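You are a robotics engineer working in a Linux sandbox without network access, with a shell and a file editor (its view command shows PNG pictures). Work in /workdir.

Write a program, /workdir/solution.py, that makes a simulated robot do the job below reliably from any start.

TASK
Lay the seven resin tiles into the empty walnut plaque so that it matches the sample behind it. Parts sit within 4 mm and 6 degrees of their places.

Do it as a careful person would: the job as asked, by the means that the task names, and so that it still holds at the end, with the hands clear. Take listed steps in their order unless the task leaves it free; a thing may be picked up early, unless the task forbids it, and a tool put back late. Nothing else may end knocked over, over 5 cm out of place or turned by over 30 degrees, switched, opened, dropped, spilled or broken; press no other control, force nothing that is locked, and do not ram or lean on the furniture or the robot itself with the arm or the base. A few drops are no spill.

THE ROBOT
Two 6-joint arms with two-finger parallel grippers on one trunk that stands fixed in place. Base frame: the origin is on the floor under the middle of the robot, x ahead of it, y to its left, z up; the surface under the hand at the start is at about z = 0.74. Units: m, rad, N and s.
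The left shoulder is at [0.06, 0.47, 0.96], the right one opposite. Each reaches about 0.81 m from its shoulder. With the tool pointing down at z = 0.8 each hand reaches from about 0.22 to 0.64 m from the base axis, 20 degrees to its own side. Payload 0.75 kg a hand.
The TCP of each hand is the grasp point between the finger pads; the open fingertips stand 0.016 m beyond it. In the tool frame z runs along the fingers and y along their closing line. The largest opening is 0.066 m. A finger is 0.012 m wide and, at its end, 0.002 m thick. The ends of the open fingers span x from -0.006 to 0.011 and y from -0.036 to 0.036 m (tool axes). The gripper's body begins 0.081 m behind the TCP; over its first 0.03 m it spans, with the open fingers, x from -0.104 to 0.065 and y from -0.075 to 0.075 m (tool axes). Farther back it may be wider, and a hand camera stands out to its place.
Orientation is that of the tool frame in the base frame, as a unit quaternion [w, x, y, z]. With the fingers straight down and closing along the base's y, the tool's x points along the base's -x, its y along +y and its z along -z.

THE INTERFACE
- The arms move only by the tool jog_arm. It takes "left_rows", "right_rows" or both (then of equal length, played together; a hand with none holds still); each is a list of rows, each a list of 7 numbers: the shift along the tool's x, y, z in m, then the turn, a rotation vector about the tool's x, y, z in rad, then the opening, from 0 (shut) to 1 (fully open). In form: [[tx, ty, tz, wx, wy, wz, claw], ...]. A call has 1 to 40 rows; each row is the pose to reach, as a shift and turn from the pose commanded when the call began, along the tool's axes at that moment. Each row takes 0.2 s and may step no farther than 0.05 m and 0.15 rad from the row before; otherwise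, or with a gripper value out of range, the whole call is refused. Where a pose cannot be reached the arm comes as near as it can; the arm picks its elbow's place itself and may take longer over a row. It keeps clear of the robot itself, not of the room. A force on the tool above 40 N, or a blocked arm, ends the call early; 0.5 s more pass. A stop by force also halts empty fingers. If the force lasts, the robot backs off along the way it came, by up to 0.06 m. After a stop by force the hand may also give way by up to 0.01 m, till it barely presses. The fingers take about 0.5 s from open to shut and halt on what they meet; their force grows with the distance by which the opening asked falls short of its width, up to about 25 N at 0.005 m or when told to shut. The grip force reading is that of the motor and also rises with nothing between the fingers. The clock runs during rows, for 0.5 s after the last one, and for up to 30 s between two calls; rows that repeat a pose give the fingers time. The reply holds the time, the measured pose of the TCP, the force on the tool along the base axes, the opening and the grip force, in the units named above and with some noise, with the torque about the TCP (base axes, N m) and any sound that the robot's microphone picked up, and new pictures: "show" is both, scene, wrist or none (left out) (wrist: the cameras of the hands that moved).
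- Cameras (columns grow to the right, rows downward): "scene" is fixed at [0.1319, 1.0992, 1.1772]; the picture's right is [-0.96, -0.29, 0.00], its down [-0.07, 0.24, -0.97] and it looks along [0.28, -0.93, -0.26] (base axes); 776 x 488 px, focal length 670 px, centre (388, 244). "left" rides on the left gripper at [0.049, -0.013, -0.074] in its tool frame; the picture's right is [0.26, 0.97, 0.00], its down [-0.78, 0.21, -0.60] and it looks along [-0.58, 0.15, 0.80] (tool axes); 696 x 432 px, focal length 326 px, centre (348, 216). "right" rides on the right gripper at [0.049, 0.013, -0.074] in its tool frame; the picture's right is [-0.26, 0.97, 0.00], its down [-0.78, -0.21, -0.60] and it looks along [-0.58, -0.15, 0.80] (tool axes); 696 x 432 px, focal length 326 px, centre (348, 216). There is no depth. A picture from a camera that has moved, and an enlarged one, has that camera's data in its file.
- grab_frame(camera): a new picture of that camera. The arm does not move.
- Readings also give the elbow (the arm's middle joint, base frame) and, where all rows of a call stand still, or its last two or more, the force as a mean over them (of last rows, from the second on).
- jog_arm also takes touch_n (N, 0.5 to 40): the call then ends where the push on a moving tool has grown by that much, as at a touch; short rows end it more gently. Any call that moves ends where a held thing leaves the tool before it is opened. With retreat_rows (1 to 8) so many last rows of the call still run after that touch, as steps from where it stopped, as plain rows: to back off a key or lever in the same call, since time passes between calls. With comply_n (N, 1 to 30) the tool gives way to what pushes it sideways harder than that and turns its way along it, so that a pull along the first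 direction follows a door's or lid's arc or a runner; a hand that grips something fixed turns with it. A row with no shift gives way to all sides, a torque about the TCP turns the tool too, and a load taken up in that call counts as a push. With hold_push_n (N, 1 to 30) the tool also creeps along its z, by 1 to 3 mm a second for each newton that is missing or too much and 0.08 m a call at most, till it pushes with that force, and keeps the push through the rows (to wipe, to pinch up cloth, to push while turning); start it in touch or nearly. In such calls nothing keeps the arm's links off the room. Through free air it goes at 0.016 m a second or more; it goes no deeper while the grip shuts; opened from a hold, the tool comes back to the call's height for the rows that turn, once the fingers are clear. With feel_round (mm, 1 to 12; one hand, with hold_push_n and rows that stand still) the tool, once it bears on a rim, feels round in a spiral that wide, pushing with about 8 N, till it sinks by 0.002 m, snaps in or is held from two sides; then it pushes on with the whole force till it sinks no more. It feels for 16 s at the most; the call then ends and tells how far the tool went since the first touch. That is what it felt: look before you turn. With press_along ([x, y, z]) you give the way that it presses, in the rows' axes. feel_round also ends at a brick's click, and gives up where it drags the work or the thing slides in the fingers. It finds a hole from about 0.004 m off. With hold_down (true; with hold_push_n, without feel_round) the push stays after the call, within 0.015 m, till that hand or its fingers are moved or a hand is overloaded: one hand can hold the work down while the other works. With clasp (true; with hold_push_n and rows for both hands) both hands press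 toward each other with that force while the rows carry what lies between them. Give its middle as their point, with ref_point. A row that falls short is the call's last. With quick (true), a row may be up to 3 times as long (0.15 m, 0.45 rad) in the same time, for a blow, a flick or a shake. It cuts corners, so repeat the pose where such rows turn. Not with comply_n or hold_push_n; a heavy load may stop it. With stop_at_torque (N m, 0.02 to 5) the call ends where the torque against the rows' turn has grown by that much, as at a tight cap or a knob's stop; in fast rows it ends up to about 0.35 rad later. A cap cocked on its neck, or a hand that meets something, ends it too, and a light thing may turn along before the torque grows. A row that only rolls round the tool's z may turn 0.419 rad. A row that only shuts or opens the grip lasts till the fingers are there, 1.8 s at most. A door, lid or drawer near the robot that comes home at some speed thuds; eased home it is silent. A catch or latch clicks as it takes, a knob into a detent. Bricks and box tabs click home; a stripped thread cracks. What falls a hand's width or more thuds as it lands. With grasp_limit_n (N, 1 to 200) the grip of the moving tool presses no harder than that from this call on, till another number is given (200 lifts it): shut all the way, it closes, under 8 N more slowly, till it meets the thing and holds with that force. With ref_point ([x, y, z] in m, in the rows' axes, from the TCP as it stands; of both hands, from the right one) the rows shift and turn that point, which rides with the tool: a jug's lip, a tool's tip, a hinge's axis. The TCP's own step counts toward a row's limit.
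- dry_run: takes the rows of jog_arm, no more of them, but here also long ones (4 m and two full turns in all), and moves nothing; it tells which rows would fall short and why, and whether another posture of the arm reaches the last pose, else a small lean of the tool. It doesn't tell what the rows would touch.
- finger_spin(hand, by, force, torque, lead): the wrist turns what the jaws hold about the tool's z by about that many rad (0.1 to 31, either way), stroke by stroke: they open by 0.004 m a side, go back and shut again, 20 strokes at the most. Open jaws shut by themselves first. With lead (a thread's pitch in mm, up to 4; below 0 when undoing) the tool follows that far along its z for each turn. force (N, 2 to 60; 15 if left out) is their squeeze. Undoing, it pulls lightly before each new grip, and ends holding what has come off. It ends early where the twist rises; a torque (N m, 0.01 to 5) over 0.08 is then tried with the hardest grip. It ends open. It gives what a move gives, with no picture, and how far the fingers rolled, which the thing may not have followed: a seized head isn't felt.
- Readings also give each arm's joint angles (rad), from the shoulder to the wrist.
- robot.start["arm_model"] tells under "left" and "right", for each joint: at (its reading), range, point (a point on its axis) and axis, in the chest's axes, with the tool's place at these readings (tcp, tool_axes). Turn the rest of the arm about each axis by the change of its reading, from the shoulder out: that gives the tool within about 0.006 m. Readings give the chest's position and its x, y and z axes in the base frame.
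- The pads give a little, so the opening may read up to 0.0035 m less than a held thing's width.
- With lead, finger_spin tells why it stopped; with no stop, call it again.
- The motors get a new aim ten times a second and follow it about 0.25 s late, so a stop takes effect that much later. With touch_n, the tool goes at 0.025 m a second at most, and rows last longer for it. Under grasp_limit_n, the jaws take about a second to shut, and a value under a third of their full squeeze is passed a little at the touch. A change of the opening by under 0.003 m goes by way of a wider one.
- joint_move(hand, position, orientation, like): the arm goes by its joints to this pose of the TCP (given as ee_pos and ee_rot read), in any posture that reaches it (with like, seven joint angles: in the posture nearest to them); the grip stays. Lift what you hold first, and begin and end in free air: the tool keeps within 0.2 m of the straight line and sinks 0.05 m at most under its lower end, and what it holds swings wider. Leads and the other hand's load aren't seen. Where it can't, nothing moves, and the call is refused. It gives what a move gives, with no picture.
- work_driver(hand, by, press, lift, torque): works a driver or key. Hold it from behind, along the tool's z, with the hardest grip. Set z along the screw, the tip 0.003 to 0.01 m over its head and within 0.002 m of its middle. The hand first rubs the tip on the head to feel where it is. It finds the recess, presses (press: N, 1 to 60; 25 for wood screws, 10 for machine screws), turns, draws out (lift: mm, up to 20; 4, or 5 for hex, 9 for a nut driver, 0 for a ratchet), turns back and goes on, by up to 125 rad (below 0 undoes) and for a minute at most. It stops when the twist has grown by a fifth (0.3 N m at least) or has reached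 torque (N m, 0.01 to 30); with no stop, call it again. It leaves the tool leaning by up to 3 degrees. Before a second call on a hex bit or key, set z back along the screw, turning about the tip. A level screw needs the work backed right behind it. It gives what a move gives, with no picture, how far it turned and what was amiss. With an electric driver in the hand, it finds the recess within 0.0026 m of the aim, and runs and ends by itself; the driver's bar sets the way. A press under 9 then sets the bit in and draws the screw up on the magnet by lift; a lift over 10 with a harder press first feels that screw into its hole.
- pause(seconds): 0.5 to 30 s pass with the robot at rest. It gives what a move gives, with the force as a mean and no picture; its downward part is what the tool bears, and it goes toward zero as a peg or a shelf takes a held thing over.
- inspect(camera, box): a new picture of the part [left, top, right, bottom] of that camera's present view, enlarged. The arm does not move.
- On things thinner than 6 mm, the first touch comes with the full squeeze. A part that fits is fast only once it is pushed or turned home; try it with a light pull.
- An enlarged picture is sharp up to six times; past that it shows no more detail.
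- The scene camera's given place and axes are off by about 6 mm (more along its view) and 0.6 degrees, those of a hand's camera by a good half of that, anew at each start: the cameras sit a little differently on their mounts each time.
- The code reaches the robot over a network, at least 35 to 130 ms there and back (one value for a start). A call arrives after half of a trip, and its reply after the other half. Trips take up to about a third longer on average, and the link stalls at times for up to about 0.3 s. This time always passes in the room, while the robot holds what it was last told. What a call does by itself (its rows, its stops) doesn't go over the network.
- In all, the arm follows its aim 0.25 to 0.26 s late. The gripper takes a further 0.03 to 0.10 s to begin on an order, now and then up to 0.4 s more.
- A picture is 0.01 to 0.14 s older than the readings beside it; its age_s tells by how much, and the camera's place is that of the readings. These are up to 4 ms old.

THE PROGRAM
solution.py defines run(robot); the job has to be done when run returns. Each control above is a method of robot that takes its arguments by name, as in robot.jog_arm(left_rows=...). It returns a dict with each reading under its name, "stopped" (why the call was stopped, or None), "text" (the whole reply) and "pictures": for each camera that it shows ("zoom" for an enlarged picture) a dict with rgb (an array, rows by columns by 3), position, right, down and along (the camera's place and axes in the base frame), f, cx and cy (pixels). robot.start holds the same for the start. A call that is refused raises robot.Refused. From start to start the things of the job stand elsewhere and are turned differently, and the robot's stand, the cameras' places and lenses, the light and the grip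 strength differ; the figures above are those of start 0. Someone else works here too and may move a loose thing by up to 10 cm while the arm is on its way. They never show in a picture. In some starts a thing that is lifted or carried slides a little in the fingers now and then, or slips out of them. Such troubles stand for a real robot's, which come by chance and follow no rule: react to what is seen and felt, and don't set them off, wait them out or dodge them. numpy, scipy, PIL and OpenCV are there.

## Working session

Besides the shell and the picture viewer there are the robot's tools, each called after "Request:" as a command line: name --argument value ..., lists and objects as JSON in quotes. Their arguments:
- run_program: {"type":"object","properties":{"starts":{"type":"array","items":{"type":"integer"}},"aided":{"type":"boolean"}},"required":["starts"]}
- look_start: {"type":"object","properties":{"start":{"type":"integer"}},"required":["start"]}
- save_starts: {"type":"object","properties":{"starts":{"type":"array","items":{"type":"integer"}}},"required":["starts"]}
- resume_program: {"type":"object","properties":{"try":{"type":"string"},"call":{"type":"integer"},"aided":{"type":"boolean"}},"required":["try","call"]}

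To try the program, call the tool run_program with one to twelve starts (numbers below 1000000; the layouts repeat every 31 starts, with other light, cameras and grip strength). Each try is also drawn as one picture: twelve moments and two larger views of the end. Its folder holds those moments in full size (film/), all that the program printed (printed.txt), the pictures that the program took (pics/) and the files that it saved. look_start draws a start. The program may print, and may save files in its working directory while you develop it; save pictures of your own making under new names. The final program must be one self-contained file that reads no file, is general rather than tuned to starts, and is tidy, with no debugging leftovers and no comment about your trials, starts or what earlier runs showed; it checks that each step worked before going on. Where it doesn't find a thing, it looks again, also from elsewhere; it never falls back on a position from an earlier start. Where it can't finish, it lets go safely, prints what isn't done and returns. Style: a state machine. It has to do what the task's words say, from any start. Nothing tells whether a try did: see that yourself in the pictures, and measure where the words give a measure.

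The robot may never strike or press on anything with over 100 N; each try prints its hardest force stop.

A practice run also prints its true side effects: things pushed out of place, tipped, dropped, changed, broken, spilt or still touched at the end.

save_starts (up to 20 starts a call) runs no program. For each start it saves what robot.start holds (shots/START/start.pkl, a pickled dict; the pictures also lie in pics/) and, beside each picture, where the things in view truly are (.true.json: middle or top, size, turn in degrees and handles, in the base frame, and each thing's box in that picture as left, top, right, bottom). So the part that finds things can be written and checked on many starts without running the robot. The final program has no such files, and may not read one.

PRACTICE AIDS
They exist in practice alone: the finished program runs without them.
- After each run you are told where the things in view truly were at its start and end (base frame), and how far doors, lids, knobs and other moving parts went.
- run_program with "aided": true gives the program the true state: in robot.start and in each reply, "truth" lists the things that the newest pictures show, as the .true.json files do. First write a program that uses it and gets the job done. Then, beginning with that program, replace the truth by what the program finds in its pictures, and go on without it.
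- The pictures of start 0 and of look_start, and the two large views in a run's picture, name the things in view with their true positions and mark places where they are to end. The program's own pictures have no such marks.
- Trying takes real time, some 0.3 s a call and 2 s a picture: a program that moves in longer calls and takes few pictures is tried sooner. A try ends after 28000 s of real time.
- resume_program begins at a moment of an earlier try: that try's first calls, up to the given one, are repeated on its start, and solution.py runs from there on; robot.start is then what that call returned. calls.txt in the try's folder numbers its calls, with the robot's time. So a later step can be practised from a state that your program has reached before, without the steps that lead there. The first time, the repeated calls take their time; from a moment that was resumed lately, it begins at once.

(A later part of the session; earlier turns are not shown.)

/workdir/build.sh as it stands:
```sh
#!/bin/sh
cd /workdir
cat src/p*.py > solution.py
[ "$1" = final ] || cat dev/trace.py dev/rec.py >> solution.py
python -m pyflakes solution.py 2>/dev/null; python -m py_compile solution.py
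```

```bash
cd /workdir; cat src/p3_arm.py
```

```text
# ---------------------------------------------------------------- the arms

JOINT_AXES = np.eye(3)[[2, 1, 1, 2, 1, 2]]
LINKS = np.array([(0, 0, 0), (0.05955, 0, 0.3), (0, 0, 0.3), (0, 0, 0), (0, 0, 0), (0, 0, 0.1998)])
JOINT_LOW = np.array([-3.0, -1.75, 0.1, -1.5, 0.2, -3.0])
JOINT_HIGH = np.array([3.0, 1.21, 3.05, 1.5, 2.17, 3.0])
REACH = 0.601                   # shoulder to wrist
EASY_REACH = 0.56               # farther out, the joints' friction reads as a large force
MASSES = ((1, 0.8, (0.02, 0, 0.2)), (2, 0.75, (0, 0, 0.19)), (5, 0.9, (-0.005, 0, 0.09)))   # link, kg, centre
DROOP = np.array([0, 2.8, 2.0, 14, 8, 0]) * 1e-3            # rad that a joint gives per N m of weight
STICTION = np.array([4.5, 14.5, 9, 2, 2, 5.5]) * 1e-3       # rad by which a joint trails its command
TIPS = frame((3 * MM, 0, 16 * MM))                          # the middle between the fingertips, from the TCP
FULL_GAP = 66 * MM


class Interrupted(Exception):
    """The robot ended a move early."""


def pointing(position, heading, lean):
    """A fingertip pose: the camera's side faces `heading`, and the hand leans back from it by `lean`."""
    return flat(*position, heading + np.pi) @ frame(turn=(0, np.pi + lean, 0))


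def heading_of(tips):
    return np.arctan2(tips[0, 1], -tips[1, 1])


class Arm:
    """One arm: its kinematics, the errors of its readings, and moves that allow for droop and friction."""

    # Joint offsets, bending under load, the stand's pose, the hand's pose.
    ERROR_SPREAD = np.array([15, 15, 15, 40, 30, 35, 0, 0.7, 1.5, 5, 5, 0,
                             3, 3, 3, 4, 4, 3, 0.6, 0.6, 0.6, 4, 4, 4]) * 1e-3

    def __init__(self, robot, side):
        self.robot, self.side = robot, side
        self.sign = 1 if side == "left" else -1
        self.shoulder = np.array([0.06, 0.47 * self.sign, 0.96])
        self.errors = np.zeros(len(self.ERROR_SPREAD))
        self.doubt = np.diag(self.ERROR_SPREAD ** 2)
        self.bias, self.stiction = np.zeros(6), STICTION.copy()
        self.opening = FULL_GAP
        self.grey = np.zeros(3)
        self.read(robot.start)
        self.command = self.tcp
        picture = robot.start["pictures"][side]
        axes = Rotation.from_matrix(np.transpose([picture["right"], picture["down"], picture["along"]]))
        self.mount = inverse(self.tcp @ TIPS) @ frame(picture["position"], axes.as_rotvec())

    def links(self, joints):
        """The frame of each link, and the TCP's."""
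        poses, pose = [], frame(self.shoulder)
        for axis, angle, link in zip(JOINT_AXES, joints, LINKS):
            poses.append(pose @ frame(turn=axis * angle))
            pose = shifted(poses[-1], poses[-1][:3, :3] @ link)
        return np.array(poses), pose

    def jacobian(self, joints, point):
        poses = self.links(joints)[0]
        axes = np.einsum("jab,jb->ja", poses[:, :3, :3], JOINT_AXES)
        return np.c_[np.cross(axes, point - poses[:, :3, 3]), axes].T

    def loads(self, joints):
        """The torque that the arm's weight puts on each joint."""
        poses = self.links(joints)[0]
        return sum(-9.81 * mass * self.jacobian(joints, moved(poses[link], centre))[2] * (np.arange(6) <= link)
                   for link, mass, centre in MASSES)

    def solve(self, tcp):
        """Joint angles for TCP poses, drawn in to what the arm reaches, and the reach that they ask for."""
        wrist = tcp[..., :3, 3] - tcp[..., :3, :3] @ LINKS[5] - self.shoulder
        upper, fore, crook = np.linalg.norm(LINKS[1]), LINKS[2, 2], np.arctan2(LINKS[1, 0], LINKS[1, 2])
        reach = np.linalg.norm(wrist, axis=-1)
        span = np.minimum(reach, REACH)
        bend = np.arccos((span ** 2 - upper ** 2 - fore ** 2) / (2 * upper * fore))
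        waist = np.arctan2(wrist[..., 1], wrist[..., 0])
        lift = np.arccos(wrist[..., 2] / span) - np.arctan2(fore * np.sin(bend), upper + fore * np.cos(bend))
        undo = Rotation.from_euler("ZY", np.c_[waist.ravel(), (lift + bend).ravel()]).inv()
        rest = undo.as_matrix().reshape(*waist.shape, 3, 3) @ tcp[..., :3, :3]
        return np.stack([waist, lift - crook, bend + crook, np.arctan2(rest[..., 1, 2], rest[..., 0, 2]),
                         tilt_of(rest), np.arctan2(rest[..., 2, 1], -rest[..., 2, 0])], -1), reach

    def tips_at(self, joints):
        """Where the fingertips truly are at these joint readings."""
        offset, bending, stand, hand = self.errors.reshape(4, 6)
        return nudge(stand) @ self.links(joints + offset + bending * self.loads(joints))[1] @ TIPS @ nudge(hand)

    def nominal(self, tips):
        """The TCP's pose, as seen from the arm's own stand, for a pose of the fingertips."""
        stand, hand = self.errors.reshape(4, 6)[2:]
        return inverse(nudge(stand)) @ tips @ inverse(TIPS @ nudge(hand))

    def joints_for(self, tips):
        """The joint readings at which the fingertips truly have this pose."""
        offset, bending = self.errors.reshape(4, 6)[:2]
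        joints = self.solve(self.nominal(tips))[0]
        return joints - offset - bending * self.loads(joints)

    def vantage(self, point, turn=0.0, lean=15 * DEG, distance=0.27):
        """A pose from which the camera sees a point between the open fingers; `turn` is from straight outward."""
        way = point - self.shoulder
        heading = np.arctan2(way[1], way[0]) + np.pi + self.sign * turn
        sight = self.mount[:3, 3] + distance * np.array([-0.66, 0.12 * self.sign, 0.74])
        for lean in np.linspace(lean, -20 * DEG if np.cos(turn) > 0 else 45 * DEG, 8):
            pose = pointing(point, heading, lean) @ frame(-sight)
            if self.solve(self.nominal(pose))[1] < REACH - 10 * MM:
                break
        return pose

    def view(self, points=None):
        """What the hand's camera sees now; with points, the part around them, enlarged."""
        if self.picture is None:
            self.send([self.command], look=True)
        view = View(self.picture, self.tips @ self.mount, self.grey)
        if points is not None:
            pixels = np.clip(view.project(points), 0, view.free.shape[::-1]).astype(int)
            if np.ptp(pixels, axis=0).min() > 40:
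                reply = self.robot.inspect(camera=self.side, box=np.r_[pixels.min(0), pixels.max(0)].tolist())
                view = View(reply["pictures"]["zoom"], view.pose, self.grey)
        view.mask_fingers(self.tips, self.gap)
        return view

    def find_fingers(self):
        """Over the bare table: measure where the camera sits from the fingertips, and its colour cast."""
        self.grey = np.median(self.view().rgb[100:240, 300:400], (0, 1))
        match = fit([View(self.picture, self.mount)], finger_shape(self.gap), np.eye(4), spread(4, 4, 0.3, 0.3),
                    starts=300)
        if match.support > 0.85:
            self.mount = inverse(match.pose) @ self.mount
        return match.support > 0.85

    def anchor(self, plaque):
        """Begin a calibration that takes the plaque's pose as exact, and the stand's as that much less certain."""
        self.doubt = np.diag(self.ERROR_SPREAD ** 2)
        self.loosen(plaque, spread(15, 0, 0, 3))

    def loosen(self, plaque, covariance):
        """Allow for the plaque having moved by about that much."""
        self.doubt[12:18, 12:18] += carried_over(plaque, covariance)

    def calibrate(self, view, plaque, others=(), match=None):
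        """Update the errors, and the view's pose, from how the plaque shows (a Kalman filter's step)."""
        turns = self.jacobian(self.joints, np.zeros(3))
        effect = np.c_[turns, turns * self.loads(self.joints), np.eye(6), adjoint(self.tips)]
        effect = -adjoint(inverse(plaque)) @ effect
        self.doubt += np.diag((0.01 * self.ERROR_SPREAD) ** 2)
        expected = effect @ self.doubt @ effect.T + spread(0.25, 0.25, 0.12, 0.1)
        match = match or fit([view], PLAQUE, plaque, 2 * expected, others, starts=100)
        if match.support < 0.65 or match.pieces < (12 if np.trace(expected[:3, :3]) < (2 * MM) ** 2 else 50):
            return False
        gain = self.doubt @ effect.T @ inverse(expected)
        self.errors += gain @ as_vector(inverse(plaque) @ match.pose)
        self.doubt -= gain @ (expected - inverse(inverse(expected) + match.information / 2)) @ gain.T
        view.pose = self.tips @ self.mount
        return True

    @property
    def tips(self):
        return self.tips_at(self.joints)

    def read(self, reply):
        """Take in a reply; the TCP's reading refines the coarser joint angles."""
        self.gap = reply[f"{self.side}_finger_gap"]
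        self.picture = reply.get("pictures", {}).get(self.side)
        turn = Rotation.from_quat(np.roll(reply[f"{self.side}_ee_rot"], -1)).as_rotvec()
        self.tcp = frame(reply[f"{self.side}_ee_pos"], turn)
        joints = np.delete(reply[f"{self.side}_joint angles"], 2) * np.where(JOINT_AXES[:, 2], -self.sign, 1)
        tcp = self.links(joints)[1]
        weights = np.array([3, 3, 3, 0.7, 0.7, 0.7])
        miss = np.r_[self.tcp[:3, 3] - tcp[:3, 3], as_vector(self.tcp @ inverse(tcp))[3:]] * weights
        slope = self.jacobian(joints, tcp[:3, 3]) * weights[:, None]
        self.joints = joints + np.linalg.solve(slope.T @ slope + np.eye(6), slope.T @ miss)

    def reset(self, tips):
        """Go to a pose by the joints, which also makes the robot's commanded pose known."""
        tcp = tips @ inverse(TIPS)
        joints = self.solve(tcp)[0]
        self.command = self.links(joints)[1]
        self.bias[:] = 0
        self.read(self.robot.joint_move(
            hand=self.side, position=self.command[:3, 3].tolist(),
            orientation=np.roll(Rotation.from_matrix(self.command[:3, :3]).as_quat(), 1).tolist(),
            like=np.insert(joints * np.where(JOINT_AXES[:, 2], -self.sign, 1), 2, 0).tolist()))

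    def line(self, start, end, step):
        """Poses along a line, turning about the vertical the way that the wrist allows, and never at full stretch."""
        change = self.joints_for(end) - self.joints_for(start)
        swing = heading_of(end) - heading_of(start)
        swing += 2 * np.pi * np.round((change[0] - change[5] - swing) / (2 * np.pi))
        rest = as_vector(inverse(start) @ flat(0, 0, 0, -swing) @ end)[3:]
        way = end[:3, 3] - start[:3, 3]
        count = int(max(np.linalg.norm(way) / step, np.hypot(swing, np.linalg.norm(rest)) / 0.11)) + 1
        parts = np.linspace(0, 1, count + 1)
        poses = np.array([flat(0, 0, 0, part * swing) @ start @ frame(turn=part * rest) for part in parts])
        poses[:, :3, 3] = start[:3, 3] + np.outer(parts, way)
        joints, reach = self.solve(self.nominal(poses))
        excess = np.maximum(reach - np.maximum(np.linspace(reach[0], reach[-1], count + 1), EASY_REACH), 0)
        poses[:, :2, 3] -= excess[:, None] * np.c_[np.cos(joints[:, 0]), np.sin(joints[:, 0])]
        return poses[1:]

    def move(self, *goals, step=30 * MM, look=False, free=True):
        """Take the fingertips through these poses, leading each joint by what droop and friction cost it.

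        What a move through free air misses by is allowed for in the next ones.
        """
        poses = [pose for a, b in zip((self.tips, *goals), goals) for pose in self.line(a, b, step)]
        path = np.array([self.joints] + [self.joints_for(pose) for pose in poses])
        ways = np.clip(np.diff(path, axis=0) / 5e-4, -1, 1)
        easing = path[-1] + np.outer((0.3, 0.08, 0, 0), path[-2] - path[-1])
        aims = [joints - self.bias - DROOP * self.loads(joints) + self.stiction * way
                for joints, way in zip([*path[:-1], *easing], [ways[0], *ways, *[ways[-1]] * 3])]
        aims = [self.solve(self.links(np.clip(aim, JOINT_LOW, JOINT_HIGH))[1])[0] for aim in aims]
        self.send([self.links(aim)[1] for aim in aims], look)
        if free:
            miss = np.clip(self.joints - path[-1], -0.01, 0.01)
            self.bias = np.clip(self.bias + 0.55 * miss, -0.025, 0.025)
            self.stiction = np.clip(self.stiction - 0.2 * miss * ways[-1], 0.5 * STICTION, 1.5 * STICTION)

    def settle(self, goal, across=0.6 * MM, up=1.2 * MM, tries=5):
        """Repeat a move till the readings agree with it."""
        for _ in range(tries):
            miss = self.tips[:3, 3] - goal[:3, 3]
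            turn = np.linalg.norm(as_vector(inverse(goal) @ self.tips)[3:])
            if np.hypot(*miss[:2]) < across and abs(miss[2]) < up and turn < 20 * across:
                return True
            self.move(goal, step=10 * MM)
        return False

    def relax(self):
        """Stop pressing on anything, without moving."""
        self.send([self.links(self.joints - self.bias - DROOP * self.loads(self.joints))[1]], False)

    def grip(self, opening, look=False):
        self.opening = np.clip(opening, 0, FULL_GAP)
        self.send([self.command] * 2, look)

    def send(self, commands, look):
        """Play TCP poses as rows, with no step too long for a row."""
        queue, last = [], self.command
        for command in commands:
            change = as_vector(inverse(last) @ command)
            count = int(max(np.linalg.norm(change[:3]) / 0.048, np.linalg.norm(change[3:]) / 0.125)) + 1
            queue += [last @ nudge(change * part / count) for part in range(1, count + 1)]
            last = command
        while queue:
            batch, queue = queue[:16], queue[16:]
            rows = [[*as_vector(inverse(self.command) @ pose).tolist(), float(self.opening / FULL_GAP)]
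                    for pose in batch]
            reply = self.robot.jog_arm(**{f"{self.side}_rows": rows}, show="wrist" if look and not queue else "none")
            self.command = batch[-1]
            self.read(reply)
            if reply["stopped"] or "out of reach" in reply["text"]:
                self.command = self.tcp
                raise Interrupted(reply["stopped"] or "out of reach")
```

```bash
cd /workdir; cat src/p4_plan.py
```

```text
# ---------------------------------------------------------------- tiles, grips and routes

GRIP_HEIGHT = 11 * MM
LEANS = np.r_[-48:39:6, 39] * DEG
# Points on the back of a shut finger, and the hand's outermost corners, in the fingertips' frame.
FINGER_BACK = np.array([(x + flare * length, 2 + 0.44 * length, -length) for length in (0, 4, 8, 12, 16, 22, 30)
                        for x, flare in ((-5, -0.36), (0, 0), (5, 0.2))]) * MM
HAND_CORNERS = np.array([(x, side * y, z) for side in (-1, 1) for x, y, z in (
    (15, 65, -50), (-25, 65, -50), (62, 75, -97), (-40, 75, -97), (-107, 25, -115))]) * MM
BODY_FRONT, BODY_TOP = 0.225, 0.86      # the hands keep out of this room over the robot's stand
SEARCH_GRID = grid(np.arange(0.2, 0.8, 4 * MM), np.arange(-0.75, 0.75, 4 * MM), BOARD_Z + 8 * MM)


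@dataclass
class Grip:
    pose: np.ndarray        # the fingertips in the tile's frame
    width: float
    cost: float


def grips_on(block):
    """Ways to pinch a block: one finger flat on a side, the other on the side or corner across from it."""
    grips = []
    outline = ring(block, 0, 0.5 * MM, 0)[:, 0, :2]
    for start, end, normal in zip(block[2::3], np.roll(block, -1, 0)[2::3], normals(block)[2::3]):
        along = unit(end - start)
        places, depths = (outline - start) @ along, (start - outline) @ normal

        def width(place, half):
            return depths[abs(places - place) < half].max()

        def fault(place):
            wedge = max((width(spot, 5.5 * MM) - width(spot, 3.5 * MM)) / (2 * MM)
                        for spot in place + np.array([-2, 2]) * MM)
            skew = abs(width(place + 4 * MM, MM) - width(place - 4 * MM, MM)) / (8 * MM)
            overhang = max(6 * MM - min(place, np.linalg.norm(end - start) - place), 0)
            return (4 * wedge ** 2 + 0.2 * skew + (abs(place - places.mean()) / (15 * MM)) ** 2
                    + overhang / (8 * MM) + max(width(place, 5 * MM) - 48 * MM, 0) / (8 * MM))

        place = min(np.arange(2 * MM, np.linalg.norm(end - start) - MM, 0.5 * MM), key=fault)
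        span = width(place, 5 * MM)
        if span > FULL_GAP - 9 * MM:
            continue
        middle = start + place * along - span / 2 * normal
        for way, lean in itertools.product((along, -along), LEANS):
            strain = (lean / (50 * DEG)) ** 2 if lean > 0 else (lean / (20 * DEG)) ** 2
            grips.append(Grip(pointing((*middle, GRIP_HEIGHT), np.arctan2(way[1], way[0]), lean),
                              span, fault(place) + strain))
    return grips


class Tile:
    def __init__(self, name):
        middle, foot, block, self.shape = tile_geometry(name)
        self.name, self.corners, self.grips = name, at_height(foot, 0), grips_on(block)
        self.hue, self.saturation = PATTERN[name][2:]
        self.place = flat(*middle, SEAT_Z - RIM_Z)  # in the plaque's frame
        self.outward = np.r_[np.clip(middle / (28 * MM), -1, 1), 0]
        self.look_alikes = [flat(0, 0, 0, yaw * DEG) for yaw in ((0, 120, 240) if len(foot) == 3 else (0,))]
        self.pose = None                            # where it was last seen
        self.lost = True
        self.seated = False                         # flat on the pocket's floor
        self.nudges = 0

    def likeness(self, view, points):
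        """How much the picture looks like this tile at these points, from 0 to 1."""
        pixels = view.project(points)
        chroma = view.chroma(pixels)
        if self.hue is None:
            return np.clip((0.2 - abs(chroma)) / 0.1, 0, 1) * (view.colours(pixels).mean(-1) / 255) ** 2
        near = abs(np.angle(chroma / np.exp(1j * self.hue * DEG))) < 18 * DEG
        return (near & (abs(chroma) > self.saturation)).astype(float)

    def spots(self, view, others):
        """Places on the table where the picture looks more like this tile than it does around them."""
        seen = view.sees(SEARCH_GRID, others) & (np.linalg.norm(SEARCH_GRID - view.pose[:3, 3], axis=2) < 0.45)
        layers = np.dstack([self.likeness(view, SEARCH_GRID) * seen, seen])
        near, wide = (cv2.GaussianBlur(layers, None, blur) for blur in (3, 9))
        score = near[..., 0] - near[..., 1] * wide[..., 0] / (wide[..., 1] + 1e-6)
        peaks = (score == cv2.dilate(score, np.ones((13, 13)))) & (score > 0.06)
        return SEARCH_GRID[peaks][np.argsort(-score[peaks])[:3]]

    def distrust(self, tried, amount=1.0):
        """Make a grip that went wrong, and the others on that side, less attractive."""
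        for grip in self.grips:
            grip.cost += amount / 2 * (int(grip.width == tried.width) + (grip is tried))

    def gaps(self, poses, other):
        """How far the foot would keep from that of another tile, at each of these poses."""
        def beyond(tile, points):
            sides = tile.shape.solids[0][:-2]
            return (points @ sides[:, :3].T - sides[:, 3]).min(-2).max(-1)
        return np.maximum(beyond(other, moved(inverse(other.pose) @ poses, self.corners)),
                          beyond(self, moved(inverse(poses) @ other.pose, other.corners)))


@dataclass
class Leg:
    """One pick and one put."""
    cost: float
    arm: Arm
    grip: Grip
    target: np.ndarray
    final: bool


def efforts(arm, tile, poses, obstacles):
    """What each grip costs on the tile at each pose (infinite if it can't be had), and the wrist's roll."""
    tips = poses[:, None] @ np.array([grip.pose for grip in tile.grips])
    joints, reach = arm.solve(arm.nominal(tips))
    cost = np.array([grip.cost for grip in tile.grips]) + (np.maximum(reach - REACH + 30 * MM, 0) / (20 * MM)) ** 2
    fine = (reach < REACH - 8 * MM) & ((joints > JOINT_LOW + 0.1) & (joints < JOINT_HIGH - 0.1)).all(-1)
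    x, _, z = moved(tips, HAND_CORNERS).T
    fine &= (z > np.where(x < BODY_FRONT, BODY_TOP, TABLE_Z + 15 * MM)).all(0).T
    fingers = FINGER_BACK + np.array([(0, grip.width / 2 + 3 * MM, 0) for grip in tile.grips])[:, None]
    hand = np.concatenate([fingers, fingers * (1, -1, 1), [HAND_CORNERS] * len(fingers)], 1)
    for shape, pose in obstacles:
        points = moved(inverse(pose) @ tips[:2], hand)
        for solid in shape.solids:
            cost[:2] += (np.minimum(outside(solid, points).min(-1) - MM, 0) / (3 * MM)) ** 2
    return np.where(fine & (cost < 25), cost, np.inf), joints[..., 5]


def best_leg(arms, tile, goal, stops, obstacles, direct):
    """The first leg of the cheapest way to the goal: straight there, or with a new grip at one of the stops."""
    poses = np.array([tile.pose, goal, *stops])
    outward, onward = [], []
    for arm in arms:
        cost, roll = efforts(arm, tile, poses, obstacles)
        outward.append(cost + cost[0] + (abs(roll - roll[0]) / np.pi) ** 2 + 3)
        onward.append(cost + cost[1] + (abs(roll - roll[1]) / np.pi) ** 2 + 3)
    rest = np.min(onward, (0, 2))
    rest[:2] = np.inf, 0 if direct else np.inf
    total = np.array(outward) + rest[:, None]
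    arm, stop, grip = np.unravel_index(total.argmin(), total.shape)
    return Leg(total.min(), arms[arm], tile.grips[grip], poses[stop], stop == 1)
```

```bash
cd /workdir; cat src/p5_job.py
```

```text
# ---------------------------------------------------------------- the job

TRAVEL_Z = RIM_Z + 46 * MM
WALL_GAP = 1.0 * MM             # between a tile at its place and the pocket's wall
PLACE_TOLERANCE = 2.8 * MM, 3.5 * DEG
MOST_PLANS, MOST_SEARCHES, MOST_MISHAPS = 70, 25, 25


class Job:
    """The state machine. Each state is a method that does one step, checks it and returns the next state."""

    def __init__(self, robot):
        self.robot = robot
        self.arms = [Arm(robot, side) for side in ("left", "right")]
        self.tiles = [Tile(name) for name in PATTERN]
        self.arm = self.arms[0]     # the one that is out; the other is parked
        self.plaque = None
        self.tile = self.leg = None
        self.held = None            # the gripped tile's pose in the fingertips' frame
        self.plans = self.searches = self.mishaps = 0
        self.ready = False

    def run(self):
        state = self.prepare
        while state:
            try:
                state = state()
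            except (Interrupted, self.robot.Refused) as reason:
                print(f"A move ended early: {reason}")
                self.mishaps += 1
                state = self.recover if self.mishaps < MOST_MISHAPS + 4 else None

    # ------------------------------------------------------------ moving and looking

    def park_pose(self, shift=0.0):
        return pointing((0.3, (0.42 + shift) * self.arm.sign, 0.96), np.pi, 25 * DEG)

    def travel(self, goal, look=True):
        above = [raised(pose, TRAVEL_Z - pose[2, 3]) for pose in (self.arm.tips, goal) if pose[2, 3] < TRAVEL_Z]
        self.arm.move(*above, goal, look=look)

    def use(self, arm):
        if arm is not self.arm:
            self.travel(self.park_pose(), look=False)
            self.arm = arm

    def nearest_arm(self, point):
        return min(self.arms, key=lambda arm: np.linalg.norm(point - arm.shoulder) - 0.04 * (arm is self.arm))

    def other_tiles(self, tile=None):
        return [(other.shape, other.pose) for other in self.tiles if other is not tile and not other.lost]

    def surroundings(self, tile):
        return [(PLAQUE, self.plaque), (EASEL, self.plaque), *self.other_tiles(tile)]

    def look(self, points=None):
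        """The hand camera's view, with the arm calibrated anew if the plaque shows."""
        view = self.arm.view(points)
        if self.held is not None:
            self.tile.pose = self.arm.tips @ self.held
        self.arm.calibrate(view, self.plaque, self.other_tiles())
        return view

    def look_at(self, point, *vantage):
        self.travel(self.arm.vantage(point, *vantage))
        return self.look()

    def within(self, outline, points):
        """How far points lie inside an outline that is given in the plaque's frame."""
        return -outside(prism(outline, -1, 1), moved(inverse(self.plaque), points))

    def ground(self, point):
        levels = ((POCKET, SEAT_Z), (PLAQUE_OUTLINE, RIM_Z), (BOARD, BOARD_Z))
        return next((z for outline, z in levels if self.within(outline, point) > 0), TABLE_Z)

    def locate(self, view, tile):
        """Match a tile where it was last seen, or else anywhere in the view; it may be turned or tipped."""
        others = self.surroundings(tile)

        def credit(match):
            among_many_edges = self.within(POCKET, match.pose[:3, 3]) > 0
            return match.merit - 0.06 * (tilt_of(match.pose) > 2 * DEG) - 0.08 * among_many_edges

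        def best_of(guesses):
            return max((refit([view], tile.shape, guess, spread(4, 4, 0.4, 4), spread(5, 6, 9, 8), others)
                        for guess in guesses), key=credit, default=Match(np.eye(4)))

        best = best_of([] if tile.pose is None else [tile.pose @ turn for turn in tile.look_alikes])
        if best.merit < 0.7:
            matches = [fit([view], tile.shape, flat(*spot[:2], self.ground(spot), yaw), spread(6, 3, 1, 10), others)
                       for spot in tile.spots(view, [(EASEL, self.plaque)]) for yaw in np.arange(0, 360, 24) * DEG]
            matches.sort(key=credit, reverse=True)
            anew = best_of([levelled(match.pose, match.pose[2, 3]) for match in matches[:4]])
            best = anew if credit(anew) > credit(best) + 0.02 else best
        return best if credit(best) > 0.52 else None

    def watch_grip(self, view):
        """Measure how the tile sits in the fingers, where it can slide and pivot; False if it isn't seen there."""
        narrow, wide = (carried_over(inverse(self.held), play) for play in (
            spread((1, 0.3), 0.6, (0.5, 1), 1.5), spread((4, 0.5), 4, (1.5, 8), 6)))
        match = refit([view], self.tile.shape, self.arm.tips @ self.held, narrow, wide)
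        if match.merit > 0.45:
            self.tile.pose, self.held = match.pose, inverse(self.arm.tips) @ match.pose
        return match.merit > 0.35

    def has_grip(self):
        return self.arm.gap > self.leg.grip.width - 8 * MM

    def height_over_seat(self):
        return (self.arm.tips @ self.held)[2, 3] - SEAT_Z

    def holding_at(self, pose):
        """The fingertips' pose that gives the held tile this pose."""
        return pose @ inverse(self.held)

    # ------------------------------------------------------------ the pattern

    def place_of(self, tile, outward=0.0):
        return self.plaque @ tile.place @ frame(outward * tile.outward)

    def in_place(self, tile):
        if not tile.seated:
            return False
        miss = inverse(self.place_of(tile)) @ tile.pose
        return np.hypot(*miss[:2, 3]) < PLACE_TOLERANCE[0] and abs(yaw_of(miss)) < PLACE_TOLERANCE[1]

    def on_plaque(self, tile):
        return not tile.lost and self.within(POCKET, moved(tile.pose, tile.corners)).max() > -5 * MM

    def neighbours(self, tile):
        return [other for other in self.tiles if other.seated and other is not tile]

    def entry(self, tile):
        """The pose near its place where the tile has the most room to go down, and that room."""
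        offsets = grid(*[np.linspace(-7, 7, 57) * MM] * 2, 0).reshape(-1, 3)
        poses = shifted(np.array([self.place_of(tile)] * len(offsets)), offsets)
        room = np.min([self.within(POCKET, moved(poses, tile.corners)).min(1),
                       *(tile.gaps(poses, other) for other in self.neighbours(tile))], 0)
        best = np.argmax(np.minimum(room, 4 * MM) - 0.1 * np.linalg.norm(offsets, axis=1))
        return poses[best], room[best]

    def stops(self, tile):
        """Free, level spots where the tile can be put down for a new grip, each with many turns."""
        spots = moved(self.plaque, [(-0.187, y, 0) for y in (-0.14, -0.07, 0, 0.07, 0.14)]
                      + [(-0.06, y, 0) for y in (-0.3, -0.19, 0.19, 0.3)])
        spots = [spot for spot in spots if abs(self.within(BOARD, spot)) > 50 * MM and all(
            np.linalg.norm(pose[:2, 3] - spot[:2]) > 0.095 for _, pose in self.other_tiles(tile))]
        return [flat(*spot[:2], self.ground(spot), yaw) for spot in spots for yaw in np.arange(0, 360, 15) * DEG]

    # ------------------------------------------------------------ states: getting to know the scene

    def prepare(self):
        """Park both arms, and let each camera find its fingers."""
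        for self.arm in self.arms:
            self.arm.reset(self.park_pose())
        for self.arm in self.arms:
            for shift in (0, 0.1, -0.08):
                self.travel(self.park_pose(shift))
                if self.arm.find_fingers():
                    break
            else:
                return self.give_up(f"the {self.arm.side} camera doesn't find its fingers")
        return self.find_plaque

    def find_plaque(self):
        """Find the plaque with each arm, and calibrate the arm on it from several sides."""
        self.plaque = None
        for arm in self.arms[::-1]:
            self.use(arm)
            if not any(self.calibrate_arm(np.array([0.52, y, RIM_Z])) for y in (0, 0.12, -0.12)):
                return self.give_up(f"the {arm.side} camera doesn't find the plaque")
        return self.read_sample

    def calibrate_arm(self, point):
        arm = self.arm
        arm.errors[:] = 0
        self.travel(arm.vantage(point, 0, 15 * DEG, 0.36))
        view = arm.view()
        spots = point + grid(np.linspace(-0.08, 0.08, 5), np.linspace(-0.2, 0.2, 11), 0).reshape(-1, 3)
        match = max((fit([view], PLAQUE, flat(*spot), spread(14, 8, 2.5, 5), starts=100) for spot in spots),
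                    key=lambda match: match.support * match.pieces / (match.pieces + 20))
        plaque = levelled(match.pose, RIM_Z) if self.plaque is None else self.plaque
        arm.anchor(plaque)
        if not arm.calibrate(view, plaque, match=match):
            return False
        agreed = 0
        for turn, lean, distance in ((25, 15, 0.27), (135, 30, 0.2), (-30, -10, 0.27), (-150, 30, 0.2)):
            self.travel(arm.vantage(plaque[:3, 3], turn * DEG, lean * DEG, distance))
            agreed += arm.calibrate(arm.view(), plaque)
        if agreed >= 3:
            self.plaque = plaque
        return agreed >= 3

    def read_sample(self):
        """Check that the sample shows the pattern that the tiles are cut to, and see which way up it is."""
        face = self.plaque @ SAMPLE_FACE
        points = grid(*[np.linspace(-0.11, 0.11, 74)] * 2, 0).reshape(-1, 3)
        for arm, turn in itertools.product(self.arms, (20 * DEG, 0)):
            self.use(arm)
            view = self.look_at(face[:3, 3], turn, -15 * DEG, 0.38)
            seen = points[view.sees(moved(face, points), ())]
            patches = {tile: seen[tile.likeness(view, moved(face, seen)) > 0.5] for tile in self.tiles if tile.hue}
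            pairs = np.array([(complex(*tile.place[:2, 3]), complex(*np.median(patch, 0)[:2]))
                              for tile, patch in patches.items() if len(patch) > 50])
            if len(pairs) < 4:
                continue
            cut, shown = (pairs - pairs.mean(0)).T
            for yaw in (0, np.pi):
                if abs(shown - np.cos(yaw) * cut).max() < 25 * MM:
                    for tile in self.tiles:
                        tile.place = flat(0, 0, 0, yaw) @ tile.place
                    self.ready = True
                    return self.search
        return self.give_up("the sample's pattern isn't recognised")

    def search(self):
        """Look for the lost tiles: first where they were last seen, then all over the table, then from other sides."""
        self.searches += 1
        if self.searches > MOST_SEARCHES:
            return self.plan
        points = [tile.pose[:3, 3] for tile in self.tiles if tile.lost and tile.pose is not None]
        for offsets in (((-0.02, 0.22), (0, 0.38)), ((-0.17, 0.06), (0, 0), (0.12, 0.26), (-0.15, 0.3), (0, 0.52))):
            points += [moved(self.plaque, (x, side * y, 0)) for side in (self.arm.sign, -self.arm.sign)
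                       for x, y in offsets]
        merits = {tile: 0 for tile in self.tiles if tile.lost}
        for turn, point in itertools.product(np.roll((0, 30, -30), self.searches - 1) * DEG, points):
            self.use(self.nearest_arm(point))
            view = self.look_at(np.r_[point[:2], BOARD_Z], turn, 15 * DEG, 0.3)
            for tile in merits:
                match = self.locate(view, tile)
                if match and match.merit > merits[tile]:
                    tile.pose, tile.lost, merits[tile] = match.pose, False, match.merit
            if all(merits.values()):
                break
        else:
            self.searches += MOST_SEARCHES // 3
        return self.inspect if any(map(self.on_plaque, merits)) else self.plan

    # ------------------------------------------------------------ states: one pick and put

    def plan(self):
        """Choose the next tile, the arm, the grip and where to put it; neighbours that crowd its place come first."""
        waiting = [tile for tile in self.tiles if not tile.lost and not self.in_place(tile)]
        self.plans += 1
        if not waiting:
            missing = any(tile.lost for tile in self.tiles)
            return self.search if missing and self.searches < MOST_SEARCHES else self.finish
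        if self.plans > MOST_PLANS:
            return self.give_up("too many attempts")
        for tile in sorted(waiting, key=lambda tile: (not self.on_plaque(tile), tile.seated)):
            goal, room = self.entry(tile)
            gaps = {other: tile.gaps(self.place_of(tile, WALL_GAP), other) for other in self.neighbours(tile)}
            crowding = [other for other in gaps if gaps[other] < 0.8 * MM and other.nudges < 2]
            direct = room > 1.2 * MM or not crowding or tile.seated
            if not direct and not self.on_plaque(tile):
                tile = min(crowding, key=gaps.get)
                goal, direct = self.place_of(tile), True
            self.tile = tile
            self.leg = best_leg(self.arms, tile, goal, self.stops(tile), self.surroundings(tile), direct)
            if np.isfinite(self.leg.cost):
                return self.approach
            if tile not in waiting:
                tile.nudges += 1
                return self.plan
        return self.give_up("no grip reaches the tiles that are left")

    def approach(self):
        """Hover over the tile and measure it from close by."""
        tile = self.tile
        self.use(self.leg.arm)
        self.travel(backed_off(tile.pose @ self.leg.grip.pose, 45 * MM))
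        view = self.look()
        if self.on_plaque(tile):
            match = fit([view], tile.shape, tile.pose, spread(0.7, 0.3, 0.2, 0.7), self.surroundings(tile))
            tile.pose = match.pose
            return self.grasp if match.merit > 0.25 else self.failed(self.inspect)
        match = self.locate(view, tile)
        if not match:
            tile.lost = True
            return self.failed(self.search)
        change, tile.pose = as_vector(inverse(tile.pose) @ match.pose), match.pose
        if np.linalg.norm(change[:3]) > 9 * MM or np.linalg.norm(change[3:]) > 5 * DEG:
            return self.failed(self.plan, 0.2)
        return self.grasp

    def grasp(self):
        """Lower the fingers around the block, shut them, and check the width."""
        arm, tile, grip = self.arm, self.tile, self.leg.grip
        goal = tile.pose @ grip.pose
        arm.opening = min(grip.width + (8 if self.on_plaque(tile) else 13) * MM, FULL_GAP)
        arm.move(backed_off(goal, 15 * MM), step=10 * MM)
        arm.settle(backed_off(goal, 14 * MM), 2 * MM, 3 * MM, 2)
        arm.move(goal, step=4 * MM, free=False)
        arm.settle(goal, 1.5 * MM, 1.3 * MM, 3)
        if np.linalg.norm((arm.tips - goal)[:3, 3]) > 3.5 * MM:
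            return self.failed(self.withdraw)
        self.held = inverse(arm.tips) @ tile.pose
        self.held[1, 3] = inverse(grip.pose)[1, 3]
        arm.grip(0)
        if abs(arm.gap - grip.width) > 4 * MM:
            return self.failed(self.release)
        miss = as_vector(inverse(self.place_of(tile)) @ tile.pose)
        if tile.seated and self.leg.final and np.linalg.norm(miss[:3]) < 10 * MM and abs(miss[5]) < 10 * DEG:
            tile.nudges += 1
            return self.slide
        return self.lift

    def lift(self):
        """Raise the tile a little, and put it back unless it shows in the fingers."""
        self.tile.seated = False
        start = self.arm.tips
        self.arm.move(raised(start, 22 * MM), step=6 * MM, look=True)
        if not self.has_grip():
            return self.recover
        if self.watch_grip(self.look()):
            return self.carry
        self.arm.move(start, step=6 * MM, free=False)
        return self.failed(self.release)

    def carry(self):
        """Take the tile over its target, and see how it sits in the fingers now."""
        self.travel(self.holding_at(raised(self.leg.target, 28 * MM)))
        if not self.has_grip():
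            return self.recover
        self.watch_grip(self.look())
        return self.insert if self.leg.final else self.put_down

    def put_down(self):
        """Lower the tile till the table stops it."""
        for height in (8, 0, -3, -6, -9):
            goal = self.holding_at(raised(self.leg.target, height * MM))
            self.arm.move(goal, step=6 * MM, free=height > 0)
            if height <= 0 and self.arm.tips[2, 3] - goal[2, 3] > 2.5 * MM:
                break
        return self.release

    def insert(self):
        """Line the tile up just above the rim and lower it; if it catches, feel around with a light push."""
        arm = self.arm
        entry, room = self.entry(self.tile)
        arm.move(self.holding_at(raised(entry, 13 * MM)), step=5 * MM, look=True)
        self.watch_grip(self.look())
        arm.move(self.holding_at(raised(entry, 8.5 * MM)), step=3 * MM)
        arm.settle(self.holding_at(raised(entry, 8 * MM)), max(0.4 * room, 0.8 * MM), 2 * MM, 3)
        arm.move(self.holding_at(raised(entry, 1 * MM)), step=2 * MM, free=False)
        for radius, height in ((0, 0), (2, 0), (3.5, 0), (5, -0.5), (7, -1), (0, -1), (0, -1)):
            if self.height_over_seat() < 2.6 * MM:
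                return self.slide
            miss = complex(*(entry - arm.tips @ self.held)[:2, 3]) / MM
            radii = [min(abs(miss), 3)] if radius == 0 else [*radius * np.exp(2j * np.pi * np.arange(9) / 8), 0]
            path = [shifted(entry, MM * np.array([spot.real, spot.imag, height]))
                    for spot in np.exp(1j * np.angle(miss)) * np.array(radii)]
            arm.move(*map(self.holding_at, path), step=2 * MM, free=False, look=True)
            self.watch_grip(arm.view())
        for other in self.neighbours(self.tile):
            other.nudges = 0
        return self.failed(self.release)

    def slide(self):
        """Ease the tile along the floor against the pocket's walls, which leaves the most room for the next ones."""
        arm, tile = self.arm, self.tile
        if len(self.neighbours(tile)) == len(self.tiles) - 1:
            goal = push = self.place_of(tile)
        else:
            goal, push = self.place_of(tile, WALL_GAP), self.place_of(tile, WALL_GAP + 2.5 * MM)
        for _ in range(3):
            arm.move(self.holding_at(raised(push, -1.5 * MM)), step=2 * MM, free=False)
            miss = (goal - arm.tips @ self.held)[:3, 3] * (1, 1, 0)
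            if np.linalg.norm(miss) < 1.2 * MM and self.height_over_seat() < 2 * MM:
                break
            push = shifted(push, np.clip(miss, -2 * MM, 2 * MM))
        return self.release

    def release(self):
        """Let go without pressing, and with the fingers just clear of the tile."""
        self.arm.relax()
        self.tile.pose, self.held = self.arm.tips @ self.held, None
        self.arm.grip(self.arm.gap + 8 * MM)
        for arm in self.arms if self.leg.final else ():
            arm.loosen(self.plaque, spread(0.5, 0, 0, 0.2))
        return self.withdraw

    def withdraw(self):
        """Draw the fingers out along their own line, and see where the tile has been left."""
        arm, tile, start = self.arm, self.tile, self.arm.tips
        arm.move(*(backed_off(start, distance * MM) for distance in (0.5, 1.2, 2.5, 18)), step=2.5 * MM, free=False)
        arm.opening = FULL_GAP
        arm.move(backed_off(start, 60 * MM), step=10 * MM, look=True)
        if self.on_plaque(tile):
            return self.inspect
        match = self.locate(self.look(), tile)
        if not match:
            tile.lost = True
            return self.search
        tile.pose = match.pose
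        return self.plan

    def inspect(self):
        """Measure every tile on the plaque from several sides, and see whether it lies flat on the floor."""
        tiles = [tile for tile in self.tiles if self.on_plaque(tile)]
        views = [self.look()]
        for turn in sorted((20 * DEG, -25 * DEG), key=lambda turn: turn * self.arm.sign * self.arm.joints[5]):
            self.look_at(self.plaque[:3, 3], turn, 15 * DEG, 0.29)
            views.append(self.look(moved(self.plaque, at_height(1.05 * PLAQUE_OUTLINE, 0))))
        for view in views:
            seen = fit([view], PLAQUE, self.plaque, spread(1, 0.5, 0.25, 0.3), self.other_tiles(), starts=100)
            view.pose = self.plaque @ inverse(seen.pose) @ view.pose
        for tile in tiles:
            others = self.surroundings(tile)
            match = max((refit(views, tile.shape, tile.pose @ turn, spread(2, 2, 4, 2.5), spread(4, 5, 8, 6), others)
                         for turn in tile.look_alikes), key=lambda match: match.merit)
            level = fit(views, tile.shape, levelled(match.pose, SEAT_Z), spread(2, 0.2, 0.1, 2.5), others)
            sunk = moved(match.pose, tile.corners)[:, 2].max() < SEAT_Z + 3.3 * MM or level.merit > match.merit
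            tile.lost = match.merit < 0.5
            tile.seated = sunk and not tile.lost
            tile.pose = level.pose if sunk else match.pose
        return self.search if any(tile.lost for tile in tiles) else self.plan

    # ------------------------------------------------------------ states: trouble and the end

    def failed(self, state, blame=1.0):
        """Go on with that state, and rather take another grip next time."""
        self.tile.distrust(self.leg.grip, blame)
        return state

    def recover(self):
        """After a move that ended early or lost the tile: rise clear, and see what the hand still holds."""
        arm = self.arm
        if self.held is not None and not self.has_grip():
            self.tile.pose, self.held = levelled(arm.tips @ self.held, self.ground(arm.tips[:3, 3])), None
            self.tile.lost, self.tile.seated = True, False
        arm.move(raised(arm.tips, max(TRAVEL_Z + 20 * MM - arm.tips[2, 3], 10 * MM)), step=10 * MM, free=False)
        arm.reset(arm.tcp @ TIPS)
        if self.mishaps >= MOST_MISHAPS:
            return self.give_up("too many moves ended early")
        if self.held is not None:
            return self.failed(self.carry)
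        arm.opening = FULL_GAP
        state = self.search if any(tile.lost for tile in self.tiles) else self.inspect
        return self.failed(state) if self.leg else state if self.ready else self.prepare

    def give_up(self, reason):
        print(f"Stopping: {reason}.")
        return self.finish if self.held is None else self.let_go

    def let_go(self):
        """Set the held tile down at the nearest free spot."""
        pose = self.arm.tips @ self.held
        self.leg.target = min(self.stops(self.tile), key=lambda stop: np.linalg.norm(as_vector(inverse(pose) @ stop)))
        self.travel(self.holding_at(raised(self.leg.target, 28 * MM)), look=False)
        self.put_down()
        self.release()
        return self.finish

    def finish(self):
        """Take the hands clear, and report what isn't done."""
        self.travel(self.park_pose(), look=False)
        left = [tile.name for tile in self.tiles if not self.in_place(tile)]
        print(f"Not in place: {', '.join(left)}." if left else "All seven tiles are in place.")


def run(robot):
    Job(robot).run()
```

```bash
cd /workdir; cat dev/trace.py dev/rec.py dev/drop.py dev/lib.py dev/show.py dev/sum.sh dev/ed.py; ls runs | tail -30
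```

```text
def _V(p):
    v = as_vector(p)
    return ' '.join(f'{x:.1f}' for x in np.r_[v[:3] * 1e3, v[3:] / DEG])


def _trace(name):
    f = getattr(Job, name)

    def g(self):
        _REC.log[-1].setdefault('job', []).append(dict(state=name, plaque=self.plaque, side=self.arm.side, tile=self.tile and self.tile.name, held=self.held,
            tiles={t.name: (t.pose, t.lost, t.seated) for t in self.tiles}))
        n = len(_REC.log)
        r = f(self)
        t, L = self.tile, self.leg
        s = f'#{n}-{len(_REC.log) - 1} {max(d.get("time_s", 0) for d in _REC.log[-3:]):.0f}s {name}>{r and r.__name__}'
        if name == 'plan' and r.__name__ == 'approach':
            s += f' == {t.name} {L.arm.side} {"FINAL" if L.final else "stop"} c{L.cost:.1f} h{heading_of(L.grip.pose) / DEG:.0f} l{np.arcsin(L.grip.pose[2, 0]) / DEG:.0f} w{L.grip.width * 1e3:.1f} room {self.entry(t)[1] * 1e3:.1f} seated {t.seated}'
        if name in ('approach',): s += f' at {_V(t.pose)} tilt {tilt_of(t.pose) / DEG:.0f}'
        if name in ('grasp', 'lift', 'carry') and self.held is not None: s += f' gap {self.arm.gap * 1e3:.1f} held {_V(L.grip.pose @ self.held)}'
        if name in ('insert', 'put_down') and self.held is not None: s += f' rel {_V(inverse(L.target) @ self.arm.tips @ self.held)}'
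        if name in ('slide',): s += f' off {_V(inverse(self.place_of(t)) @ self.arm.tips @ self.held)}'
        if name == 'inspect':
            for u in self.tiles:
                if self.on_plaque(u):
                    v = _V(inverse(self.place_of(u)) @ u.pose).split()
                    s += f' {u.name[:2]}({",".join(v[:2] + v[5:]) if u.seated else "UP " + ",".join(v)})'
        if name == 'search': s += ' lost ' + str([u.name for u in self.tiles if u.lost])
        print(s)
        return r
    g.__name__ = name
    setattr(Job, name, g)


for _n in 'prepare find_plaque read_sample search plan approach grasp lift carry put_down insert slide release withdraw inspect recover finish'.split():
    if hasattr(Job, _n): _trace(_n)
_look = Job.look


def _look2(self, *a, **k):
    v = _look(self, *a, **k)
    _REC.log[-1]['view'] = dict(side=self.arm.side, cam=v.pose, tips=self.arm.tips, gap=self.arm.gap, grey=v.grey, plaque=self.plaque, tile=self.tile and self.tile.name,
                                held=self.held, tiles={t.name: (t.pose, t.lost, t.seated) for t in self.tiles})
    return v


Job.look = _look2


import pickle as _pickle


class _Recorder:
    def __init__(self, robot):
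        self._robot, self.start, self.Refused, self.log = robot, robot.start, robot.Refused, []
        self._keep('start', {}, robot.start)

    def _keep(self, name, args, reply):
        d = {k: v for k, v in reply.items() if k != 'pictures'}
        d['pictures'] = {c: {k: v for k, v in p.items() if k != 'rgb'} for c, p in reply.get('pictures', {}).items()}
        d['call'], d['args'] = name, args
        self.log.append(d)

    def __getattr__(self, name):
        def call(**args):
            try:
                reply = getattr(self._robot, name)(**args)
            except self.Refused as e:
                self._keep(name, args, {'refused': str(e)})
                raise
            self._keep(name, args, reply)
            return reply
        return call


_run = run


def run(robot):
    rec = _Recorder(robot)
    global _REC
    _REC = rec
    import contextlib, traceback
    try:
        with open('out.txt', 'w') as f, contextlib.redirect_stdout(f):
            _run(rec)
    finally:
        print(''.join(l for l in open('out.txt') if not l.startswith(('#', 'A move')))[-500:])
        _pickle.dump(rec.log, open('rec.pkl', 'wb'))


import sys as _sys
_getattr = _Recorder.__getattr__


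def _dropping(self, name):
    call = _getattr(self, name)
    if name != 'jog_arm': return call
    if '_rng' not in self.__dict__: self._rng = np.random.default_rng(int(abs(self.start['left_ee_pos'][0]) * 1e5))

    def f(**args):
        key = [k for k in args if k.endswith('_rows')][0]
        rows = args[key]
        fr, names = _sys._getframe(), []
        while fr: names.append(fr.f_code.co_name); fr = fr.f_back
        gap = [d for d in self.log if 'time_s' in d][-1][key[:-5] + '_finger_gap']
        if 'carry' in names and gap > .015 and self._rng.random() < .33:
            k = int(self._rng.integers(len(rows)))
            rows = rows + [rows[-1]] * 4
            args[key] = rows[:k] + [r[:6] + [min((gap + .006) / .066, 1)] for r in rows[k:k + 3]] + [rows[k + 2]] * 4
            reply = call(**args)
            reply['stopped'] = 'D'
            return reply
        return call(**args)
    return f


_Recorder.__getattr__ = _dropping
import os
os.environ['OMP_NUM_THREADS']=os.environ['OPENBLAS_NUM_THREADS']='1'
if os.path.exists('/tmp/a.png'): os.remove('/tmp/a.png')
import glob as _g
for _f in sorted(_g.glob('/workdir/src/p*.py')): exec(compile(open(_f).read(),_f,'exec'))
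from io_ import *
np.set_printoptions(linewidth=200,suppress=True,precision=2)
def draw(v,items,k=2,img=None,others=()):
    im=cv2.resize(np.where(v.free[...,None]>0,v.rgb,v.rgb//2+np.uint8([0,0,70])),None,fx=k,fy=k,interpolation=cv2.INTER_CUBIC) if img is None else img
    for j,(sh,po) in enumerate(items):
        seen,side=v.visible_edges(sh,po,[o for i,o in enumerate(items) if i!=j]+list(others))
        for e,s in zip(v.project(moved(po,sh.edges[seen])),side):
            e=e.mean(0)+(e-e.mean(0))*.5
            a,b=np.round(((e+.5)*k-.5)*16).astype(int); cv2.line(im,tuple(a),tuple(b),(255,0,0) if s else (0,255,255),1,cv2.LINE_AA,4)
    return im
TILES={k:Tile(k) for k in PATTERN}
def getview(d):
    w=d['view'];p=d['pictures'].get('zoom') or d['pictures'][w['side']]
    v=View(p,w['cam'],w['grey']);v.mask_fingers(w['tips'],w['gap']);return v
def truth_at(L,i,k):
    for d in L[i::-1]:
        for t in d.get('truth',[]):
            if t['name'].startswith(k): return t
def true_rel(L,i,k):
    "pose of a tile in the plaque frame (flat), tilt"
    t=truth_at(L,i,k);c=truth_at(L,len(L)-1,'empty')['centre'];f=TILES[k].corners
    return flat(t['centre'][0]-c[0],t['centre'][1]-c[1],t['centre'][2]-.009-RIM_Z,(t['yaw']+90)*DEG)@flat(*-(f.max(0)+f.min(0))/2),t['tilt']
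def V6(p): return as_vector(p)*[1e3,1e3,1e3,1/DEG,1/DEG,1/DEG]
SEAT_DEPTH=RIM_Z-SEAT_Z
from lib import *
import sys
L=rec(sys.argv[1]);ims=[]
for i in map(int,sys.argv[2:]):
    d=L[i]
    if 'view' not in d: im=list(d['pictures'].values())[0]['rgb'].copy()
    else:
        v=getview(d);nx=[j for e in L[i:] for j in e.get('job',[])][0]
        im=draw(v,[(TILES[k].shape,p[0]) for k,p in nx['tiles'].items() if not p[1]]+[(PLAQUE,nx['plaque'])],1,v.rgb.copy())
    im=cv2.resize(im,(696,432));cv2.putText(im,str(i),(5,425),0,.7,(255,255,0),2);ims.append(im)
mont(ims)
#!/bin/sh
cd /workdir/runs; echo "run legs nudges up insfail graspfail lost drops stops"
for s in $1_*; do o=$s/out.txt; echo $s $(grep -c "plan>approach" $o) $(grep -c "seated True" $o) $(grep -c "UP" $o) $(grep -c "insert>release" $o) $(grep -c "grasp>withdraw\|grasp>release\|lift>release" $o) $(grep -c "approach>search\|withdraw>search\|inspect>search\|approach>inspect" $o) $(grep -c "early: D\|left the tool" $o) $(grep "A move" $o | grep -vc "early: D\|left the tool"); done
class F:
    def __init__(s,n):
        import glob
        s.n=glob.glob(f'/workdir/src/p{n}*.py')[0];s.p=open(s.n).read()
    def __enter__(s): return s
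    def __exit__(s,t,*a):
        if t is None: open(s.n,'w').write(s.p)
    def r(s,a,b):
        assert s.p.count(a)==1,(s.p.count(a),a)
        s.p=s.p.replace(a,b)
    def cut(s,a,b,new):
        i=s.p.index(a);j=s.p.index(b,i+1) if b else len(s.p)
        s.p=s.p[:i]+new+s.p[j:]
013_start4
013_start8
014_start1
014_start13
014_start16
014_start8
015_start100
015_start102
015_start103
015_start104
015_start105
015_start107
015_start108
015_start110
015_start95
015_start96
015_start98
015_start99
016_start111
016_start112
016_start113
016_start114
016_start115
016_start116
016_start117
016_start118
016_start119
016_start120
016_start121
016_start123
```

```bash
cd /workdir; ./build.sh final; tail -5 solution.py; cat dev/io_.py; diff -rq src dev/src_015
```

```text
        print(f"Not in place: {', '.join(left)}." if left else "All seven tiles are in place.")


def run(robot):
    Job(robot).run()
import pickle,cv2,glob,numpy as np,os
class Pic(dict):
    def __missing__(s,k):
        if k=='rgb': return np.ascontiguousarray(cv2.imread(s['file'])[...,::-1])
        raise KeyError(k)
def rec(run):
    run=run if run.startswith('/') else '/workdir/runs/'+run
    L=pickle.load(open(run+'/rec.pkl','rb'))
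    F={c:iter(sorted(glob.glob(f'{run}/pics/*_{c}.png'),key=lambda f:int(os.path.basename(f).split('_')[0]))) for c in ('left','right','scene','zoom')}
    for i,d in enumerate(L):
        d['i']=i
        for c in list(d['pictures']): d['pictures'][c]=Pic(d['pictures'][c],file=next(F[c],None))
    return L
def mont(ims,out='/tmp/a.png',n=2):
    ims=list(ims)
    while len(ims)%n: ims.append(ims[0]*0)
    cv2.imwrite(out,np.vstack([np.hstack(ims[i:i+n]) for i in range(0,len(ims),n)])[...,::-1])
Files src/p5_job.py and dev/src_015/p5_job.py differ
```

Request:
run_program --starts '[200,201]'

```text
start 200: the program ran to its end; ended at 680 s after 293 calls; force stops 0; side effects: none; picture: runs/017_start200/film.png
truly, at the start (base frame, m): green inlay tile middle [0.458, 0.189, 0.758], turned -60.0 degrees; pink inlay tile middle [0.486, 0.289, 0.758], turned -165.0 degrees; orange inlay tile middle [0.57, 0.193, 0.758], turned -25.0 degrees; white inlay tile middle [0.598, 0.283, 0.758], turned -50.0 degrees; teal inlay tile middle [0.468, -0.205, 0.758], turned -170.0 degrees; purple inlay tile middle [0.49, -0.347, 0.758], turned 14.0 degrees; blue inlay tile middle [0.575, -0.177, 0.758], turned 35.0 degrees; empty walnut plaque middle [0.532, -0.01, 0.758], turned -90.0 degrees
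truly, at the end (base frame, m): green inlay tile middle [0.561, -0.063, 0.771], turned -90.0 degrees; pink inlay tile middle [0.503, -0.02, 0.771], turned -90.0 degrees; orange inlay tile middle [0.51, -0.069, 0.771], turned -90.0 degrees; white inlay tile middle [0.534, -0.012, 0.771], turned -90.0 degrees; teal inlay tile middle [0.553, 0.046, 0.771], turned -90.0 degrees; purple inlay tile middle [0.561, -0.012, 0.771], turned -90.0 degrees; blue inlay tile middle [0.508, 0.046, 0.771], turned -90.0 degrees
All seven tiles are in place.

start 201: the program ran to its end; ended at 596 s after 256 calls; force stops 0; side effects: none; picture: runs/017_start201/film.png
truly, at the start (base frame, m): green inlay tile middle [0.458, 0.139, 0.758], turned -60.0 degrees; pink inlay tile middle [0.486, 0.239, 0.758], turned -165.0 degrees; orange inlay tile middle [0.574, 0.111, 0.758], turned 140.0 degrees; white inlay tile middle [0.583, 0.224, 0.758], turned -175.0 degrees; teal inlay tile middle [0.468, -0.255, 0.758], turned -170.0 degrees; purple inlay tile middle [0.497, -0.395, 0.758], turned 2.0 degrees; blue inlay tile middle [0.582, -0.261, 0.758], turned 134.0 degrees; empty walnut plaque middle [0.532, -0.06, 0.758], turned -90.0 degrees
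truly, at the end (base frame, m): green inlay tile middle [0.561, -0.112, 0.771], turned -89.0 degrees; pink inlay tile middle [0.504, -0.069, 0.771], turned -90.0 degrees; orange inlay tile middle [0.511, -0.119, 0.771], turned -90.0 degrees; white inlay tile middle [0.534, -0.062, 0.771], turned -90.0 degrees; teal inlay tile middle [0.555, -0.003, 0.771], turned -90.0 degrees; purple inlay tile middle [0.561, -0.062, 0.771], turned -90.0 degrees; blue inlay tile middle [0.51, -0.003, 0.771], turned -90.0 degrees
All seven tiles are in place.
```

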